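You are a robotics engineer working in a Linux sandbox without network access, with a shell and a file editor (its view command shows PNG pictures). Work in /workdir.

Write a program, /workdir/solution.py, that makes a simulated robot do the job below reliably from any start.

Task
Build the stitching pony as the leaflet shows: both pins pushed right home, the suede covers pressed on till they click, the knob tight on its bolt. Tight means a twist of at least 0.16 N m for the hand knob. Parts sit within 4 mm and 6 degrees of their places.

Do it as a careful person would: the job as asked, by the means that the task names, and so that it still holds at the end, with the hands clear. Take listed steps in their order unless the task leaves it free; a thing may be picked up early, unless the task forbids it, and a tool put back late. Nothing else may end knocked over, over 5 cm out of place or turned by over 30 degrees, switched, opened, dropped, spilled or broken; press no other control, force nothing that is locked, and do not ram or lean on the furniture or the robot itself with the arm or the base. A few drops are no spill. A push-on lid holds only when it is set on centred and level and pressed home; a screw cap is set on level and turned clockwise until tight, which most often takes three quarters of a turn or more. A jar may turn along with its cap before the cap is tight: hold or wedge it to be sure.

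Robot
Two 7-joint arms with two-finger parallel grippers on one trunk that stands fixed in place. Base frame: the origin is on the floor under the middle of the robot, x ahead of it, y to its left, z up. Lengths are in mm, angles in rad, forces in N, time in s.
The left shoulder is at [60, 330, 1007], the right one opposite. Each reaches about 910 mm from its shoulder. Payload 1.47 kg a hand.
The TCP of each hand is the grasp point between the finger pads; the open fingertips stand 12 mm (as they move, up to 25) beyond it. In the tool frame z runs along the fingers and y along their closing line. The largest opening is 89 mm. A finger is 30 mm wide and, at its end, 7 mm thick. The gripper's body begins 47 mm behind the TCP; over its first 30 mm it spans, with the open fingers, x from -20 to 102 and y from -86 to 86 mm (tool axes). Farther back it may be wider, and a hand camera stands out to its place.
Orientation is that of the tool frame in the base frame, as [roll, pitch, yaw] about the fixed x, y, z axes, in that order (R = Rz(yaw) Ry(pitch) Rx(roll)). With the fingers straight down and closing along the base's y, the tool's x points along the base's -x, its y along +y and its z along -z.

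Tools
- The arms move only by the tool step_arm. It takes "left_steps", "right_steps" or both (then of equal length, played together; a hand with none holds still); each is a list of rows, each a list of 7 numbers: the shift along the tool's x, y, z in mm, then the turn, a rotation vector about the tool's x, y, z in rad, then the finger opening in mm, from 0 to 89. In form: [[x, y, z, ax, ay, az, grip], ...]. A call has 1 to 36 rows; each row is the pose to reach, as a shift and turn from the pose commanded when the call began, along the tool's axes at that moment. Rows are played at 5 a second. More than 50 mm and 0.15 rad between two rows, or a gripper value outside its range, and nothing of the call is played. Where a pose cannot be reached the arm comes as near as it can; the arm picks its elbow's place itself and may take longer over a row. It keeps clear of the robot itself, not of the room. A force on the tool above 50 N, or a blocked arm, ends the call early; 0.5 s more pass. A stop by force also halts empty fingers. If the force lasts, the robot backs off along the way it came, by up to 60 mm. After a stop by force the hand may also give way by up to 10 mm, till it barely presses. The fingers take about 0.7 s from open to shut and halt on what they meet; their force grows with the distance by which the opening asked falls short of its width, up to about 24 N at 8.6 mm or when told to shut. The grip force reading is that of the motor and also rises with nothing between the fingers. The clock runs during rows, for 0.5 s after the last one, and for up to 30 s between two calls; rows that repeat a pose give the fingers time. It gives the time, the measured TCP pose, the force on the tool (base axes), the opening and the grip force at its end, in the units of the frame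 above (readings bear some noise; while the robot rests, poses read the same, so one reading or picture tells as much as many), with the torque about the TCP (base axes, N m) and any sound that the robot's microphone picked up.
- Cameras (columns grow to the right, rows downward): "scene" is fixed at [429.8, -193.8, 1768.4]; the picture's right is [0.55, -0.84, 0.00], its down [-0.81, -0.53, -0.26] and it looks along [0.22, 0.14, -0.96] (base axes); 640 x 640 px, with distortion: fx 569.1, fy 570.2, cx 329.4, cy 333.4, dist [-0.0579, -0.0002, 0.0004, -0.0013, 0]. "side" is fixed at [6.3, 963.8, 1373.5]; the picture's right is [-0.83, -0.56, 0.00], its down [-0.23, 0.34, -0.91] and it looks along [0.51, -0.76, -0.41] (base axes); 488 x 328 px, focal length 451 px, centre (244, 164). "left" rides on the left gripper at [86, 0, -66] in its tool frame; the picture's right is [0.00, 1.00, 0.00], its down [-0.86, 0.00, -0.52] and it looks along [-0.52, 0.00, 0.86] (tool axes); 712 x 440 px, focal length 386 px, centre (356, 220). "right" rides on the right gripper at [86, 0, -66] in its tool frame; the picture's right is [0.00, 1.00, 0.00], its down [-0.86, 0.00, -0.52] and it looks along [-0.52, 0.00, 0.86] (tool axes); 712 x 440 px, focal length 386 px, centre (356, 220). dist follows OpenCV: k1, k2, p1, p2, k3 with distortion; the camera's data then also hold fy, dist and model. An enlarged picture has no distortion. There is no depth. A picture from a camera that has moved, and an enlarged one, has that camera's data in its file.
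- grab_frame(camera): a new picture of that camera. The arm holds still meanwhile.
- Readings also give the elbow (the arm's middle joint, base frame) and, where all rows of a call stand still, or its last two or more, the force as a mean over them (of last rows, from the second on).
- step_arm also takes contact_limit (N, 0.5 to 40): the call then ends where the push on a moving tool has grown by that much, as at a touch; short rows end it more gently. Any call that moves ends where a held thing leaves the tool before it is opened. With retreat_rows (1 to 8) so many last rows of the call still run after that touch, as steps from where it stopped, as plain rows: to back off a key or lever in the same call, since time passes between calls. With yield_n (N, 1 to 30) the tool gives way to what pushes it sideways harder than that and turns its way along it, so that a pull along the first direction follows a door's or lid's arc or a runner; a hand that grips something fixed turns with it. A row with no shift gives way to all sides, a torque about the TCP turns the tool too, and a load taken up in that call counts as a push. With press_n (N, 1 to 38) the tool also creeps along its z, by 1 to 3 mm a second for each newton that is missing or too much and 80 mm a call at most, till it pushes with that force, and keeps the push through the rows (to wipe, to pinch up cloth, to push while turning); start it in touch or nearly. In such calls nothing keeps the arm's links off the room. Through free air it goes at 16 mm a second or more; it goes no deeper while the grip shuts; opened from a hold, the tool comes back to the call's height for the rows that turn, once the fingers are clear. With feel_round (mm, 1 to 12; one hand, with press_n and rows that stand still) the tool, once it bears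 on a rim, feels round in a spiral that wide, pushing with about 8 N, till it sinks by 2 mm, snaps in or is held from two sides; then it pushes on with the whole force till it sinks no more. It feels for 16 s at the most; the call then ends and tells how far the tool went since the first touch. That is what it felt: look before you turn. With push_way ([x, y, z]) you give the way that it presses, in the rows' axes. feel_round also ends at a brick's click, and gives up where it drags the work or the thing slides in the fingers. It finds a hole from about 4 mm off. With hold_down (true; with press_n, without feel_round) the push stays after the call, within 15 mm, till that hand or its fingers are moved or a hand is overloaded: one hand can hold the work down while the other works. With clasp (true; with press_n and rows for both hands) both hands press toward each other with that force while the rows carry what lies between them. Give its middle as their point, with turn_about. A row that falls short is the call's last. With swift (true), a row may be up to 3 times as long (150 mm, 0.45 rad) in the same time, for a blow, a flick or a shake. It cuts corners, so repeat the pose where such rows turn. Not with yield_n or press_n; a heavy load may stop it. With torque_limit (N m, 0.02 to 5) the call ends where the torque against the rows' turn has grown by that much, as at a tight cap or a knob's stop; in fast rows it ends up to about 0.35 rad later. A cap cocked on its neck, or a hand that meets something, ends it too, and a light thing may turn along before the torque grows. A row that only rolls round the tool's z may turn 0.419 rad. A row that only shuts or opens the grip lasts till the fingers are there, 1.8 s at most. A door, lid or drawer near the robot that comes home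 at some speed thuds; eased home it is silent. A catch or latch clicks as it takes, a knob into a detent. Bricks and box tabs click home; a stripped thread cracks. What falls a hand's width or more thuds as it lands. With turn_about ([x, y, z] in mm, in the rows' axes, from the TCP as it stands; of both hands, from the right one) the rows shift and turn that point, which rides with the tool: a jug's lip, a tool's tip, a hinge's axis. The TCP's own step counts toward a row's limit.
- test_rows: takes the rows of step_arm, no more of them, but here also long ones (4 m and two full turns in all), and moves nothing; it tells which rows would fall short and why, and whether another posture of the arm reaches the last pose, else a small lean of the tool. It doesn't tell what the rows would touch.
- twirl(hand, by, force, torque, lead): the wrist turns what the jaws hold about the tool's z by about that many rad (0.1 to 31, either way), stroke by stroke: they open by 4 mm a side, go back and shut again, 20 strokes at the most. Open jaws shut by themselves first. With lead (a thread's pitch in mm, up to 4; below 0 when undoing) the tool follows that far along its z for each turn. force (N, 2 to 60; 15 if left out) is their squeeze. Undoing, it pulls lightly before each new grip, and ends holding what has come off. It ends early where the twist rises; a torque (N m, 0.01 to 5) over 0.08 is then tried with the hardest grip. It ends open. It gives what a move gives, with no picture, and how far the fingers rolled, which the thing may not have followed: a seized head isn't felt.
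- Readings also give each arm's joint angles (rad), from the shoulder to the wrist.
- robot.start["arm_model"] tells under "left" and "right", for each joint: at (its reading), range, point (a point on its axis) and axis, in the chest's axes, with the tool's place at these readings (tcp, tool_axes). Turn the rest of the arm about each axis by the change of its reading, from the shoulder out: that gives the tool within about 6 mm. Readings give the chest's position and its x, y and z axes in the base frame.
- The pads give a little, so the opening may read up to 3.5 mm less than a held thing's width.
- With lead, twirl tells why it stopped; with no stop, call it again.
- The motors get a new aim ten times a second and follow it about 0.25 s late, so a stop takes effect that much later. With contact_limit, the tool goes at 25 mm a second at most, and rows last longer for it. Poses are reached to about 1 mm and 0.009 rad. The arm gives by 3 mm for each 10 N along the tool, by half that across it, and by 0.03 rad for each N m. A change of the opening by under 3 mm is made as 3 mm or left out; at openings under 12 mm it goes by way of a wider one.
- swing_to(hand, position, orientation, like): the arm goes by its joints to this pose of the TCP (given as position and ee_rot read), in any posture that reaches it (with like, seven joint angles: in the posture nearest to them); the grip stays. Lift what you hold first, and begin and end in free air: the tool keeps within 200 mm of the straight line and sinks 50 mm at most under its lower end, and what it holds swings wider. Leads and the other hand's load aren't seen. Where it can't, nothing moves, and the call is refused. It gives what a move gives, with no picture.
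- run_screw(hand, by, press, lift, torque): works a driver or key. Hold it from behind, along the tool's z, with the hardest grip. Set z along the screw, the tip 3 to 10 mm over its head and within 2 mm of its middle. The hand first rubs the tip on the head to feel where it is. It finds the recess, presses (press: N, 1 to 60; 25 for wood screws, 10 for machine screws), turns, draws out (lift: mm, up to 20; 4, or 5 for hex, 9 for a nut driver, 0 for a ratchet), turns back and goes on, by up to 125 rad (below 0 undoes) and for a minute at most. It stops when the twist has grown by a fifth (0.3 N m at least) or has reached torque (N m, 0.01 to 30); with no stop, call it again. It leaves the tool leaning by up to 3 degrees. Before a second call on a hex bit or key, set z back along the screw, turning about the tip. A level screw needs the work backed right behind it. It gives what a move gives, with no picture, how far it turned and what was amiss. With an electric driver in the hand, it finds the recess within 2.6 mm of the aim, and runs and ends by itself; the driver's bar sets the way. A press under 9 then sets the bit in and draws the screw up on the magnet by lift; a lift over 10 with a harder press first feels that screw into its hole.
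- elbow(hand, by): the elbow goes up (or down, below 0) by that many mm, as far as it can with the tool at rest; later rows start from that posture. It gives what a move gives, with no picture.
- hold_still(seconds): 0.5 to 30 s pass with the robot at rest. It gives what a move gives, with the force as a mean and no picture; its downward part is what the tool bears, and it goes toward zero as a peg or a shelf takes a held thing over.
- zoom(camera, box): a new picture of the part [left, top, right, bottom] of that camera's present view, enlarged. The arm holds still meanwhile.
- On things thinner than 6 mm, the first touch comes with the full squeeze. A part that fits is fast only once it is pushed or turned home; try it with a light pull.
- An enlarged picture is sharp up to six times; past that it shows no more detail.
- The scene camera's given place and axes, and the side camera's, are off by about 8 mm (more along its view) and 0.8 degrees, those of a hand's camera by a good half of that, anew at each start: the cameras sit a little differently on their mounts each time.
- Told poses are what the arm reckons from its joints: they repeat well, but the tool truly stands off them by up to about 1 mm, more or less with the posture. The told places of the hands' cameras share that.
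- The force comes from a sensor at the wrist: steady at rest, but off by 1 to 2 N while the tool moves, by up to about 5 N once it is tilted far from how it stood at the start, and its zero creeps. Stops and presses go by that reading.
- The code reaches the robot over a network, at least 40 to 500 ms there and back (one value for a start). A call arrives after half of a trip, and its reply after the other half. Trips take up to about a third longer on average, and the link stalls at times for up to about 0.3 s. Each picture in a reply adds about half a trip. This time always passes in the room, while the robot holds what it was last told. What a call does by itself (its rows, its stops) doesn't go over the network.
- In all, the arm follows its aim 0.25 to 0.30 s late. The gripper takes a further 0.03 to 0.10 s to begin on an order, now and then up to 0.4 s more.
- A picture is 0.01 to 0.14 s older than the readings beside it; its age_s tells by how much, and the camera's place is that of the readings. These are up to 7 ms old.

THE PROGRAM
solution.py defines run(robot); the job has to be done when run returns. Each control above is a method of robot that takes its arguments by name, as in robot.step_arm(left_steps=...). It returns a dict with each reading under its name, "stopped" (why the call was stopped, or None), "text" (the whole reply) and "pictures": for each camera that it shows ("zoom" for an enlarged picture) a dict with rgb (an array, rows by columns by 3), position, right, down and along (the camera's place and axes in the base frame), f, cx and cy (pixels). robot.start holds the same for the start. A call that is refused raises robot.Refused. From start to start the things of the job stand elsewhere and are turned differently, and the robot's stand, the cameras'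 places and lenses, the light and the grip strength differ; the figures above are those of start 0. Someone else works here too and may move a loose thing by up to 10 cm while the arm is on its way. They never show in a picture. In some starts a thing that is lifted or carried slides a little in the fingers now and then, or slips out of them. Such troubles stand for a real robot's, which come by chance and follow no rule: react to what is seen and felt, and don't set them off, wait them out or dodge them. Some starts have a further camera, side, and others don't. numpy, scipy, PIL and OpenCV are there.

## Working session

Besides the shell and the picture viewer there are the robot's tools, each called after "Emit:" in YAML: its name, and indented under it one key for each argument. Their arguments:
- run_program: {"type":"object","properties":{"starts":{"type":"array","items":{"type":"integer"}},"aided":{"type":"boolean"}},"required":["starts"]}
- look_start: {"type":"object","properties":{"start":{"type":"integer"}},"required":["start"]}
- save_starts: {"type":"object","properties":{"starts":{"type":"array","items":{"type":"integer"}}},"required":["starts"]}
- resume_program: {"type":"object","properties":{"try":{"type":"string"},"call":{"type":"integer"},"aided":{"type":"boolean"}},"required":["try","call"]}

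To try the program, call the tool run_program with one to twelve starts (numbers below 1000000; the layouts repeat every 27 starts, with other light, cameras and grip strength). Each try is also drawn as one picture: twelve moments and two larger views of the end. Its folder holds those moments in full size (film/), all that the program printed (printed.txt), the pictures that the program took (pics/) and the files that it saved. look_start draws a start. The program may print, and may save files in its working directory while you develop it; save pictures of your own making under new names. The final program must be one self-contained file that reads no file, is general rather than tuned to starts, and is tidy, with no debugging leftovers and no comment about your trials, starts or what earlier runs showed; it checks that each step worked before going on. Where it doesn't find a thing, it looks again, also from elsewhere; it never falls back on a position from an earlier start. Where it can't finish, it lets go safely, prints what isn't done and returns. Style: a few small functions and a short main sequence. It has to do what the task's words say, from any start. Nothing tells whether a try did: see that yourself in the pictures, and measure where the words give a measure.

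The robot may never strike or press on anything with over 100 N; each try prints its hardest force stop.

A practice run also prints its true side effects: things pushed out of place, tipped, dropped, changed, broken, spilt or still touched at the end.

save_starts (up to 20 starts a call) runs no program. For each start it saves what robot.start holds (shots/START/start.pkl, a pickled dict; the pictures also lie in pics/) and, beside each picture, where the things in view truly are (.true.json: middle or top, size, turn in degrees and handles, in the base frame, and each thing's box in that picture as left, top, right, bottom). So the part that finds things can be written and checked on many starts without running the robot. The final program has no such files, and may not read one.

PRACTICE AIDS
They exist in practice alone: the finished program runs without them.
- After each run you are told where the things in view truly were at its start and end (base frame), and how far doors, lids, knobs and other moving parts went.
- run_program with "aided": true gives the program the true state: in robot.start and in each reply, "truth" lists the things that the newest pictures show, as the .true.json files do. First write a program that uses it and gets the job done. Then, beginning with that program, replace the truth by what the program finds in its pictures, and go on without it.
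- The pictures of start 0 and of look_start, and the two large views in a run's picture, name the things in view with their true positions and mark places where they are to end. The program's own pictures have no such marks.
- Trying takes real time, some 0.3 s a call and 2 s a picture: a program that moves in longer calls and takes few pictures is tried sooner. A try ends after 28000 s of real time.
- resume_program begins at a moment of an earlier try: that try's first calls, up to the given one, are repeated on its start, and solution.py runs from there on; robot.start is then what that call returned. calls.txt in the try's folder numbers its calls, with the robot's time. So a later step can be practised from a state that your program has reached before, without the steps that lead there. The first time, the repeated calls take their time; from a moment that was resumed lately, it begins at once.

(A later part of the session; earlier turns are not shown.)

Emit:
run_program:
  starts: [20,21,22,23,24,25,26,30,31,32]

```text
start 20: the program ran to its end; ended at 1243 s after 825 calls; force stops 0; side effects: none; picture: runs/050_start20/film.png
truly, at the start (base frame, mm): pony base middle [684.0, -22.0, 769.0], turned 6.0 degrees; spacer block middle [773.0, -144.0, 768.0], turned -121.0 degrees; pony jaw middle [720.0, 254.0, 844.0], turned -91.0 degrees; red headed pin middle [610.0, 240.0, 765.0], turned 177.0 degrees; pony jaw middle [719.0, 164.0, 844.0], turned -91.0 degrees; red headed pin middle [545.0, -427.0, 765.0], turned -170.0 degrees; carriage bolt middle [539.0, 202.0, 765.0], turned 1.0 degrees; wide washer middle [600.0, -295.0, 763.0], turned -168.0 degrees; reel post middle [631.0, -447.0, 784.0], turned 102.0 degrees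; waxed thread reel middle [698.0, -444.0, 772.0], turned 8.0 degrees; round wax cake middle [713.0, -349.0, 762.0], turned 102.0 degrees; suede jaw cover middle [780.0, 110.0, 747.0], turned -177.0 degrees; suede jaw cover middle [659.0, 132.0, 756.0], turned 42.0 degrees; hand knob middle [599.0, -361.0, 762.0], turned 7.0 degrees; pony parts board middle [630.0, -366.0, 754.0], turned -78.0 degrees; jaw board middle [634.0, 192.0, 758.0], turned -91.0 degrees
truly, at the end (base frame, mm): pony base middle [553.0, -91.0, 769.0], turned -92.0 degrees; spacer block middle [552.0, -91.0, 786.0], turned -92.0 degrees; pony jaw middle [552.0, -107.0, 861.0], turned 88.0 degrees; red headed pin middle [565.0, -74.0, 782.0], turned 178.0 degrees; pony jaw middle [553.0, -75.0, 861.0], turned -92.0 degrees; red headed pin middle [540.0, -108.0, 782.0], turned -2.0 degrees; carriage bolt middle [553.0, -96.0, 864.0], turned -92.0 degrees; wide washer middle [552.0, -126.0, 863.0], turned 179.0 degrees; reel post middle [556.0, 8.0, 781.0], turned 134.0 degrees; waxed thread reel middle [556.0, 8.0, 781.0], turned -135.0 degrees; round wax cake middle [549.0, -191.0, 759.0], turned -178.0 degrees; suede jaw cover middle [552.0, -100.0, 949.0], turned 87.0 degrees; suede jaw cover middle [553.0, -83.0, 949.0], turned 88.0 degrees; hand knob middle [551.0, -142.0, 863.0], turned 180.0 degrees
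Starting this step afresh: the left arm finds no free way
The pony is built.

start 21: the program ran to its end; ended at 1571 s after 787 calls; force stops 0; side effects: none; picture: runs/050_start21/film.png
truly, at the start (base frame, mm): pony base middle [565.0, -108.0, 769.0], turned -27.0 degrees; spacer block middle [687.0, -314.0, 773.0], turned 66.0 degrees; pony jaw middle [590.0, 264.0, 844.0], turned -84.0 degrees; red headed pin middle [482.0, 237.0, 765.0], turned -176.0 degrees; pony jaw middle [525.0, 156.0, 764.0], turned -84.0 degrees; red headed pin middle [423.0, -406.0, 765.0], turned 168.0 degrees; carriage bolt middle [416.0, 190.0, 765.0], turned -18.0 degrees; wide washer middle [523.0, -304.0, 763.0], turned 170.0 degrees; reel post middle [495.0, -457.0, 784.0], turned 80.0 degrees; waxed thread reel middle [594.0, -475.0, 772.0], turned 80.0 degrees; round wax cake middle [584.0, -358.0, 762.0], turned 35.0 degrees; suede jaw cover middle [652.0, 96.0, 756.0], turned 35.0 degrees; suede jaw cover middle [516.0, 71.0, 756.0], turned 104.0 degrees; hand knob middle [547.0, -425.0, 762.0], turned -166.0 degrees; jaw board middle [512.0, 192.0, 758.0], turned -84.0 degrees; pony parts board middle [524.0, -381.0, 754.0], turned -100.0 degrees
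truly, at the end (base frame, mm): pony base middle [555.0, -98.0, 769.0], turned -91.0 degrees; spacer block middle [554.0, -98.0, 786.0], turned 90.0 degrees; pony jaw middle [555.0, -81.0, 861.0], turned -90.0 degrees; red headed pin middle [567.0, -78.0, 782.0], turned -180.0 degrees; pony jaw middle [555.0, -114.0, 861.0], turned 90.0 degrees; red headed pin middle [542.0, -114.0, 782.0], turned -1.0 degrees; carriage bolt middle [555.0, -102.0, 864.0], turned -180.0 degrees; wide washer middle [555.0, -132.0, 863.0], turned -179.0 degrees; reel post middle [556.0, 3.0, 781.0], turned -47.0 degrees; waxed thread reel middle [556.0, 3.0, 781.0], turned -85.0 degrees; round wax cake middle [554.0, -197.0, 759.0], turned 142.0 degrees; suede jaw cover middle [555.0, -89.0, 949.0], turned 90.0 degrees; suede jaw cover middle [555.0, -106.0, 949.0], turned -90.0 degrees; hand knob middle [555.0, -149.0, 863.0], turned 3.0 degrees; pony parts board middle [524.0, -381.0, 754.0], turned -100.0 degrees
The pony is built.

start 22: the program ran to its end; ended at 3274 s after 2194 calls; force stops 0; side effects: none; picture: runs/050_start22/film.png
truly, at the start (base frame, mm): pony base middle [702.0, 63.0, 769.0], turned 49.0 degrees; spacer block middle [801.0, -106.0, 768.0], turned 91.0 degrees; pony jaw middle [578.0, 439.0, 766.0], turned -123.0 degrees; red headed pin middle [600.0, 462.0, 753.0], turned 142.0 degrees; pony jaw middle [472.0, 346.0, 753.0], turned -44.0 degrees; red headed pin middle [511.0, -255.0, 765.0], turned 173.0 degrees; carriage bolt middle [505.0, 302.0, 753.0], turned -101.0 degrees; wide washer middle [601.0, -144.0, 763.0], turned 175.0 degrees; reel post middle [588.0, -298.0, 784.0], turned 85.0 degrees; waxed thread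 reel middle [651.0, -308.0, 772.0], turned -49.0 degrees; round wax cake middle [674.0, -238.0, 762.0], turned 114.0 degrees; suede jaw cover middle [720.0, 255.0, 761.0], turned -90.0 degrees; suede jaw cover middle [574.0, 224.0, 756.0], turned -103.0 degrees; hand knob middle [609.0, -238.0, 762.0], turned -147.0 degrees; jaw board middle [635.0, 340.0, 758.0], turned -90.0 degrees; pony parts board middle [610.0, -220.0, 754.0], turned -95.0 degrees
truly, at the end (base frame, mm): pony base middle [549.0, 50.0, 769.0], turned -92.0 degrees; spacer block middle [549.0, 50.0, 786.0], turned 88.0 degrees; pony jaw middle [549.0, 34.0, 861.0], turned 88.0 degrees; red headed pin middle [562.0, 67.0, 782.0], turned 178.0 degrees; pony jaw middle [550.0, 67.0, 861.0], turned -92.0 degrees; red headed pin middle [537.0, 33.0, 782.0], turned 178.0 degrees; carriage bolt middle [549.0, 50.0, 864.0], turned 178.0 degrees; wide washer middle [542.0, -149.0, 752.0], turned -50.0 degrees; reel post middle [595.0, -295.0, 784.0], turned 84.0 degrees; waxed thread reel middle [659.0, -306.0, 772.0], turned -50.0 degrees; round wax cake middle [682.0, -236.0, 762.0], turned 114.0 degrees; suede jaw cover middle [550.0, 59.0, 949.0], turned 88.0 degrees; suede jaw cover middle [549.0, 42.0, 949.0], turned 88.0 degrees; hand knob middle [617.0, -235.0, 762.0], turned -148.0 degrees
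Starting this step afresh: the spacer doesn't go in
Starting this step afresh: the pin isn't where it was
Starting this step afresh: the cover doesn't go in
Starting this step afresh: the bolt slipped out of the left hand
Starting this step afresh: the bolt doesn't go in
Starting this step afresh: the right hand got no good hold on the washer
Starting this step afresh: the washer doesn't go in
Starting this step afresh: the right hand got no good hold on the bolt
Starting this step afresh: the washer is nowhere to be seen
Starting this step afresh: the washer is nowhere to be seen
Starting this step afresh: the washer is nowhere to be seen
Starting this step afresh: the washer is nowhere to be seen
Starting this step afresh: the washer is nowhere to be seen
Starting this step afresh: the washer is nowhere to be seen
Starting this step afresh: the washer is nowhere to be seen
Starting this step afresh: the washer isn't where it was
Starting this step afresh: the washer is nowhere to be seen
Starting this step afresh: the washer is nowhere to be seen
Starting this step afresh: the washer is nowhere to be seen
Stopped, as it failed too often. Not done: washer, knob, wax, post, reel

start 23: the program ran to its end; ended at 2166 s after 1223 calls; force stops 0; side effects: none; picture: runs/050_start23/film.png
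truly, at the start (base frame, mm): pony base middle [694.0, 5.0, 769.0], turned -114.0 degrees; spacer block middle [781.0, -208.0, 774.0], turned -135.0 degrees; pony jaw middle [708.0, 445.0, 771.0], turned -82.0 degrees; red headed pin middle [786.0, 369.0, 747.0], turned -150.0 degrees; pony jaw middle [722.0, 301.0, 844.0], turned -82.0 degrees; red headed pin middle [533.0, -315.0, 765.0], turned 174.0 degrees; carriage bolt middle [539.0, 313.0, 765.0], turned 144.0 degrees; wide washer middle [621.0, -203.0, 763.0], turned 176.0 degrees; reel post middle [610.0, -357.0, 784.0], turned 86.0 degrees; waxed thread reel middle [696.0, -348.0, 772.0], turned 110.0 degrees; round wax cake middle [715.0, -285.0, 762.0], turned 86.0 degrees; suede jaw cover middle [770.0, 204.0, 752.0], turned -86.0 degrees; suede jaw cover middle [599.0, 217.0, 756.0], turned -21.0 degrees; hand knob middle [645.0, -246.0, 762.0], turned 121.0 degrees; jaw board middle [634.0, 316.0, 758.0], turned -82.0 degrees
truly, at the end (base frame, mm): pony base middle [541.0, 20.0, 769.0], turned -91.0 degrees; spacer block middle [541.0, 20.0, 786.0], turned -91.0 degrees; pony jaw middle [541.0, 36.0, 861.0], turned -91.0 degrees; red headed pin middle [553.0, 37.0, 782.0], turned -72.0 degrees; pony jaw middle [541.0, 3.0, 861.0], turned 90.0 degrees; red headed pin middle [529.0, 3.0, 782.0], turned -1.0 degrees; carriage bolt middle [541.0, 15.0, 864.0], turned -91.0 degrees; wide washer middle [541.0, -15.0, 863.0], turned -176.0 degrees; reel post middle [542.0, 120.0, 781.0], turned 84.0 degrees; waxed thread reel middle [542.0, 121.0, 781.0], turned 132.0 degrees; round wax cake middle [540.0, -80.0, 759.0], turned -175.0 degrees; suede jaw cover middle [541.0, 28.0, 949.0], turned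 -91.0 degrees; suede jaw cover middle [541.0, 11.0, 949.0], turned 89.0 degrees; hand knob middle [540.0, -32.0, 863.0], turned -179.0 degrees
Starting this step afresh: no hand can get at the cover
Starting this step afresh: no hand can get at the cover
Starting this step afresh: no hand can get at the cover
Starting this step afresh: no hand can get at the washer
Starting this step afresh: no hand can get at the cover
Starting this step afresh: no hand can get at the cover
Starting this step afresh: no hand can get at the cover
Starting this step afresh: no hand can get at the cover
Starting this step afresh: no hand can get at the cover
Starting this step afresh: the cover doesn't go in
The pony is built.

start 24: the program ran to its end; ended at 1445 s after 928 calls; force stops 0; side effects: none; picture: runs/050_start24/film.png
truly, at the start (base frame, mm): pony base middle [700.0, -22.0, 769.0], turned 22.0 degrees; spacer block middle [838.0, -198.0, 773.0], turned 124.0 degrees; pony jaw middle [771.0, 370.0, 844.0], turned -87.0 degrees; red headed pin middle [662.0, 350.0, 765.0], turned -179.0 degrees; pony jaw middle [708.0, 344.0, 758.0], turned 95.0 degrees; red headed pin middle [590.0, -333.0, 765.0], turned 178.0 degrees; carriage bolt middle [594.0, 308.0, 765.0], turned 44.0 degrees; wide washer middle [670.0, -215.0, 763.0], turned -180.0 degrees; reel post middle [670.0, -370.0, 784.0], turned 90.0 degrees; waxed thread reel middle [751.0, -359.0, 772.0], turned 14.0 degrees; round wax cake middle [770.0, -290.0, 762.0], turned 90.0 degrees; suede jaw cover middle [840.0, 130.0, 747.0], turned 113.0 degrees; suede jaw cover middle [713.0, 191.0, 756.0], turned -97.0 degrees; hand knob middle [681.0, -255.0, 762.0], turned -120.0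 degrees; pony parts board middle [685.0, -290.0, 754.0], turned -90.0 degrees; jaw board middle [689.0, 303.0, 758.0], turned -87.0 degrees
truly, at the end (base frame, mm): pony base middle [617.0, -1.0, 769.0], turned -90.0 degrees; spacer block middle [617.0, -1.0, 786.0], turned 90.0 degrees; pony jaw middle [617.0, -17.0, 861.0], turned 90.0 degrees; red headed pin middle [630.0, 16.0, 782.0], turned 178.0 degrees; pony jaw middle [617.0, 15.0, 861.0], turned -90.0 degrees; red headed pin middle [605.0, -18.0, 782.0], turned 0.0 degrees; carriage bolt middle [618.0, -6.0, 864.0], turned -90.0 degrees; wide washer middle [619.0, -36.0, 863.0], turned -178.0 degrees; reel post middle [618.0, 98.0, 781.0], turned 135.0 degrees; waxed thread reel middle [617.0, 98.0, 781.0], turned 31.0 degrees; round wax cake middle [617.0, -101.0, 759.0], turned -175.0 degrees; suede jaw cover middle [617.0, 6.0, 948.0], turned 90.0 degrees; suede jaw cover middle [617.0, -10.0, 949.0], turned 90.0 degrees; hand knob middle [619.0, -53.0, 863.0], turned 179.0 degrees
Starting this step afresh: no hand can get at the knob
The pony is built.

start 25: the program ran to its end; ended at 1479 s after 924 calls; force stops 0; side effects: none; picture: runs/050_start25/film.png
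truly, at the start (base frame, mm): pony base middle [636.0, -71.0, 769.0], turned 167.0 degrees; spacer block middle [705.0, -194.0, 768.0], turned 5.0 degrees; pony jaw middle [592.0, 207.0, 758.0], turned 85.0 degrees; red headed pin middle [555.0, 237.0, 765.0], turned 179.0 degrees; pony jaw middle [432.0, 162.0, 755.0], turned -25.0 degrees; red headed pin middle [469.0, -419.0, 765.0], turned 178.0 degrees; carriage bolt middle [486.0, 197.0, 765.0], turned 171.0 degrees; wide washer middle [550.0, -301.0, 763.0], turned 180.0 degrees; reel post middle [549.0, -456.0, 784.0], turned 89.0 degrees; waxed thread reel middle [614.0, -461.0, 772.0], turned -171.0 degrees; round wax cake middle [649.0, -378.0, 762.0], turned 89.0 degrees; suede jaw cover middle [718.0, 99.0, 755.0], turned 1.0 degrees; suede jaw cover middle [519.0, 83.0, 756.0], turned 16.0 degrees; hand knob middle [560.0, -402.0, 762.0], turned 127.0 degrees; jaw board middle [581.0, 190.0, 758.0], turned -89.0 degrees; pony parts board middle [564.0, -377.0, 754.0], turned -91.0 degrees
truly, at the end (base frame, mm): pony base middle [609.0, -99.0, 769.0], turned -90.0 degrees; spacer block middle [609.0, -99.0, 786.0], turned 91.0 degrees; pony jaw middle [609.0, -83.0, 861.0], turned -89.0 degrees; red headed pin middle [621.0, -80.0, 782.0], turned 0.0 degrees; pony jaw middle [609.0, -115.0, 861.0], turned 91.0 degrees; red headed pin middle [597.0, -116.0, 782.0], turned -1.0 degrees; carriage bolt middle [610.0, -104.0, 864.0], turned -178.0 degrees; wide washer middle [610.0, -133.0, 863.0], turned -178.0 degrees; reel post middle [608.0, 1.0, 781.0], turned 84.0 degrees; waxed thread reel middle [608.0, 1.0, 781.0], turned -135.0 degrees; round wax cake middle [610.0, -200.0, 759.0],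 turned -154.0 degrees; suede jaw cover middle [609.0, -90.0, 949.0], turned 91.0 degrees; suede jaw cover middle [609.0, -108.0, 949.0], turned -89.0 degrees; hand knob middle [611.0, -150.0, 863.0], turned -177.0 degrees; pony parts board middle [564.0, -377.0, 754.0], turned -91.0 degrees
Starting this step afresh: the right hand got no good hold on the knob
Starting this step afresh: the right hand got no good hold on the knob
The pony is built.

start 26: the program ran to its end; ended at 1323 s after 747 calls; force stops 0; side effects: none; picture: runs/050_start26/film.png
truly, at the start (base frame, mm): pony base middle [643.0, -38.0, 769.0], turned 178.0 degrees; spacer block middle [721.0, -199.0, 768.0], turned 73.0 degrees; pony jaw middle [558.0, 159.0, 765.0], turned -136.0 degrees; red headed pin middle [554.0, 242.0, 765.0], turned -178.0 degrees; pony jaw middle [668.0, 173.0, 844.0], turned -87.0 degrees; red headed pin middle [476.0, -426.0, 765.0], turned 176.0 degrees; carriage bolt middle [486.0, 199.0, 765.0], turned -56.0 degrees; wide washer middle [560.0, -311.0, 763.0], turned 178.0 degrees; reel post middle [555.0, -466.0, 784.0], turned 88.0 degrees; waxed thread reel middle [617.0, -476.0, 772.0], turned -158.0 degrees; round wax cake middle [625.0, -377.0, 762.0], turned -23.0 degrees; suede jaw cover middle [671.0, 115.0, 761.0], turned -87.0 degrees; suede jaw cover middle [533.0, 103.0, 756.0], turned 31.0 degrees; hand knob middle [538.0, -423.0, 762.0], turned -87.0 degrees; jaw board middle [581.0, 195.0, 758.0], turned -87.0 degrees; pony parts board middle [572.0, -387.0, 754.0], turned -92.0 degrees
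truly, at the end (base frame, mm): pony base middle [504.0, -94.0, 769.0], turned -90.0 degrees; spacer block middle [504.0, -94.0, 786.0], turned 90.0 degrees; pony jaw middle [504.0, -110.0, 861.0], turned 90.0 degrees; red headed pin middle [516.0, -77.0, 782.0], turned -179.0 degrees; pony jaw middle [504.0, -78.0, 861.0], turned -91.0 degrees; red headed pin middle [493.0, -111.0, 782.0], turned -179.0 degrees; carriage bolt middle [504.0, -99.0, 864.0], turned -91.0 degrees; wide washer middle [504.0, -129.0, 863.0], turned -177.0 degrees; reel post middle [505.0, 6.0, 781.0], turned 83.0 degrees; waxed thread reel middle [505.0, 7.0, 781.0], turned -174.0 degrees; round wax cake middle [505.0, -193.0, 759.0], turned 63.0 degrees; suede jaw cover middle [504.0, -86.0, 949.0], turned -91.0 degrees; suede jaw cover middle [504.0, -103.0, 949.0], turned -91.0 degrees; hand knob middle [503.0, -145.0, 863.0], turned 1.0 degrees; pony parts board middle [572.0, -387.0, 754.0], turned -92.0 degrees
The pony is built.

start 30: the program ran to its end; ended at 1425 s after 857 calls; force stops 0; side effects: none; picture: runs/050_start30/film.png
truly, at the start (base frame, mm): pony base middle [708.0, -38.0, 769.0], turned -146.0 degrees; spacer block middle [817.0, -246.0, 777.0], turned -172.0 degrees; pony jaw middle [768.0, 283.0, 844.0], turned -90.0 degrees; red headed pin middle [658.0, 268.0, 765.0], turned 179.0 degrees; pony jaw middle [708.0, 199.0, 844.0], turned 145.0 degrees; red headed pin middle [571.0, -333.0, 765.0], turned 166.0 degrees; carriage bolt middle [589.0, 228.0, 765.0], turned 16.0 degrees; wide washer middle [675.0, -236.0, 763.0], turned 167.0 degrees; reel post middle [641.0, -387.0, 784.0], turned 77.0 degrees; waxed thread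 reel middle [697.0, -375.0, 772.0], turned -32.0 degrees; round wax cake middle [756.0, -331.0, 762.0], turned 77.0 degrees; suede jaw cover middle [858.0, 204.0, 747.0], turned -147.0 degrees; suede jaw cover middle [684.0, 135.0, 761.0], turned -90.0 degrees; hand knob middle [659.0, -309.0, 762.0], turned 77.0 degrees; jaw board middle [684.0, 220.0, 758.0], turned -90.0 degrees; flannel middle [846.0, 495.0, 761.0], its own corners [[867.0, 485.0, 741.0], [771.0, 518.0, 741.0], [902.0, 423.0, 769.0], [976.0, 439.0, 745.0]], 25% lying open
truly, at the end (base frame, mm): pony base middle [719.0, -47.0, 769.0], turned -90.0 degrees; spacer block middle [719.0, -48.0, 786.0], turned -90.0 degrees; pony jaw middle [719.0, -31.0, 861.0], turned -90.0 degrees; red headed pin middle [732.0, -30.0, 782.0], turned -180.0 degrees; pony jaw middle [719.0, -64.0, 861.0], turned 90.0 degrees; red headed pin middle [707.0, -64.0, 782.0], turned 0.0 degrees; carriage bolt middle [719.0, -52.0, 864.0], turned -90.0 degrees; wide washer middle [719.0, -82.0, 863.0], turned 175.0 degrees; reel post middle [719.0, 53.0, 781.0], turned 28.0 degrees; waxed thread reel middle [719.0, 53.0, 781.0], turned -45.0 degrees; round wax cake middle [718.0, -147.0, 759.0], turned -136.0 degrees; suede jaw cover middle [719.0, -56.0, 949.0], turned 90.0 degrees; suede jaw cover middle [719.0, -39.0, 949.0], turned -90.0 degrees; hand knob middle [719.0, -99.0, 863.0], turned 2.0 degrees
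Starting this step afresh: the cover slipped out of the left hand
Starting this step afresh: the washer slipped out of the right hand
The pony is built.

start 31: the program ran to its end; ended at 1361 s after 902 calls; force stops 0; side effects: none; picture: runs/050_start31/film.png
truly, at the start (base frame, mm): pony base middle [565.0, 60.0, 769.0], turned 153.0 degrees; spacer block middle [693.0, -164.0, 768.0], turned -171.0 degrees; pony jaw middle [644.0, 381.0, 844.0], turned 93.0 degrees; red headed pin middle [515.0, 370.0, 765.0], turned -178.0 degrees; pony jaw middle [649.0, 312.0, 778.0], turned -141.0 degrees; red headed pin middle [418.0, -294.0, 765.0], turned -173.0 degrees; carriage bolt middle [447.0, 327.0, 765.0], turned -4.0 degrees; wide washer middle [479.0, -166.0, 763.0], turned -171.0 degrees; reel post middle [503.0, -319.0, 784.0], turned 99.0 degrees; waxed thread reel middle [601.0, -304.0, 772.0], turned 99.0 degrees; round wax cake middle [556.0, -191.0, 762.0], turned -67.0 degrees; suede jaw cover middle [697.0, 228.0, 753.0], turned 3.0 degrees; suede jaw cover middle [508.0, 261.0, 756.0], turned -137.0 degrees; hand knob middle [519.0, -260.0, 762.0], turned -107.0 degrees; jaw board middle [542.0, 324.0, 758.0], turned -87.0 degrees; pony parts board middle [505.0, -238.0, 754.0], turned -81.0 degrees
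truly, at the end (base frame, mm): pony base middle [550.0, 57.0, 769.0], turned -92.0 degrees; spacer block middle [550.0, 57.0, 786.0], turned 88.0 degrees; pony jaw middle [550.0, 41.0, 861.0], turned 88.0 degrees; red headed pin middle [563.0, 74.0, 782.0], turned 178.0 degrees; pony jaw middle [551.0, 74.0, 861.0], turned -92.0 degrees; red headed pin middle [537.0, 41.0, 782.0], turned -3.0 degrees; carriage bolt middle [550.0, 53.0, 864.0], turned -92.0 degrees; wide washer middle [549.0, 23.0, 863.0], turned 178.0 degrees; reel post middle [554.0, 158.0, 781.0], turned 127.0 degrees; waxed thread reel middle [553.0, 158.0, 781.0], turned 153.0 degrees; round wax cake middle [546.0, -42.0, 759.0], turned 8.0 degrees; suede jaw cover middle [550.0, 66.0, 949.0], turned 87.0 degrees; suede jaw cover middle [550.0, 49.0, 949.0], turned -92.0 degrees; hand knob middle [548.0, 6.0, 863.0], turned 175.0 degrees; jaw board middle [542.0, 324.0, 758.0], turned -87.0 degrees; pony parts board middle [505.0, -237.0, 754.0], turned -81.0 degrees
The pony is built.

start 32: the program ran to its end; ended at 1304 s after 839 calls; force stops 0; side effects: none; picture: runs/050_start32/film.png
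truly, at the start (base frame, mm): pony base middle [703.0, -98.0, 769.0], turned -180.0 degrees; spacer block middle [744.0, -236.0, 755.0], turned 121.0 degrees; pony jaw middle [724.0, 294.0, 777.0], turned -79.0 degrees; red headed pin middle [597.0, 227.0, 765.0], turned -171.0 degrees; pony jaw middle [719.0, 174.0, 844.0], turned -79.0 degrees; red headed pin middle [548.0, -425.0, 765.0], turned 174.0 degrees; carriage bolt middle [535.0, 176.0, 765.0], turned 23.0 degrees; wide washer middle [637.0, -313.0, 763.0], turned 176.0 degrees; reel post middle [625.0, -468.0, 784.0], turned 86.0 degrees; waxed thread reel middle [725.0, -475.0, 772.0], turned 86.0 degrees; round wax cake middle [672.0, -442.0, 762.0], turned 95.0 degrees; suede jaw cover middle [788.0, 69.0, 752.0], turned -13.0 degrees; suede jaw cover middle [646.0, 101.0, 761.0], turned -79.0 degrees; hand knob middle [660.0, -367.0, 762.0], turned 58.0 degrees; jaw board middle [630.0, 185.0, 758.0], turned -79.0 degrees; pony parts board middle [646.0, -389.0, 754.0], turned -94.0 degrees
truly, at the end (base frame, mm): pony base middle [562.0, -104.0, 769.0], turned -91.0 degrees; spacer block middle [562.0, -104.0, 786.0], turned -90.0 degrees; pony jaw middle [562.0, -88.0, 861.0], turned -90.0 degrees; red headed pin middle [574.0, -86.0, 782.0], turned 106.0 degrees; pony jaw middle [562.0, -120.0, 861.0], turned 89.0 degrees; red headed pin middle [550.0, -121.0, 782.0], turned -1.0 degrees; carriage bolt middle [562.0, -109.0, 864.0], turned 180.0 degrees; wide washer middle [562.0, -139.0, 863.0], turned -176.0 degrees; reel post middle [564.0, -4.0, 781.0], turned 91.0 degrees; waxed thread reel middle [565.0, -4.0, 781.0], turned 114.0 degrees; round wax cake middle [560.0, -204.0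, 759.0], turned -115.0 degrees; suede jaw cover middle [562.0, -112.0, 949.0], turned 89.0 degrees; suede jaw cover middle [562.0, -96.0, 949.0], turned -90.0 degrees; hand knob middle [562.0, -156.0, 863.0], turned 178.0 degrees
The pony is built.
```

```bash
cd /workdir && md5sum solution.py && wc -l solution.py src/*.py && ls runs | tail -15 && cat runs/050_start22/printed.txt && ls runs/050_start22 runs/050_start22/pics | head -40 && tail -5 runs/050_start22/calls.txt
```

```text
4fbb7739661f9db2bb4d0a6da7fbae03  solution.py
  2115 solution.py
   238 src/a_geometry.py
   101 src/b_parts.py
   156 src/c_vision.py
   239 src/d_find.py
    84 src/e_kinematics.py
   307 src/f_arms.py
   126 src/g_grasps.py
   161 src/h_look.py
   225 src/i_seats.py
   147 src/j_hands.py
   185 src/k_fitting.py
   146 src/z_main.py
  4230 total
045_start88
046_start88
047_start88
048_start88
049_start115
050_start20
050_start21
050_start22
050_start23
050_start24
050_start25
050_start26
050_start30
050_start31
050_start32
Starting this step afresh: the spacer doesn't go in
Starting this step afresh: the pin isn't where it was
Starting this step afresh: the cover doesn't go in
Starting this step afresh: the bolt slipped out of the left hand
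Starting this step afresh: the bolt doesn't go in
Starting this step afresh: the right hand got no good hold on the washer
Starting this step afresh: the washer doesn't go in
Starting this step afresh: the right hand got no good hold on the bolt
Starting this step afresh: the washer is nowhere to be seen
Starting this step afresh: the washer is nowhere to be seen
Starting this step afresh: the washer is nowhere to be seen
Starting this step afresh: the washer is nowhere to be seen
Starting this step afresh: the washer is nowhere to be seen
Starting this step afresh: the washer is nowhere to be seen
Starting this step afresh: the washer is nowhere to be seen
Starting this step afresh: the washer isn't where it was
Starting this step afresh: the washer is nowhere to be seen
Starting this step afresh: the washer is nowhere to be seen
Starting this step afresh: the washer is nowhere to be seen
Stopped, as it failed too often. Not done: washer, knob, wax, post, reel
runs/050_start22:
calls.txt
film
film.png
pics
printed.txt
solution.py

runs/050_start22/pics:
000_left.json
000_left.png
000_right.json
000_right.png
000_scene.json
000_scene.png
000_side.json
000_side.png
005_zoom.json
005_zoom.png
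006_zoom.json
006_zoom.png
007_zoom.json
007_zoom.png
008_zoom.json
008_zoom.png
011_left.json
011_left.png
013_left.json
013_left.png
015_left.json
015_left.png
018_left.json
018_left.png
020_left.json
020_left.png
023_left.json
023_left.png
028_right.json
028_right.png
030_right.json
2186 3266.9 s swing_to
2187 3268.5 s swing_to
2188 3268.5 s grab_frame
2189 3271.7 s step_arm
2190 3273.5 s swing_to
```

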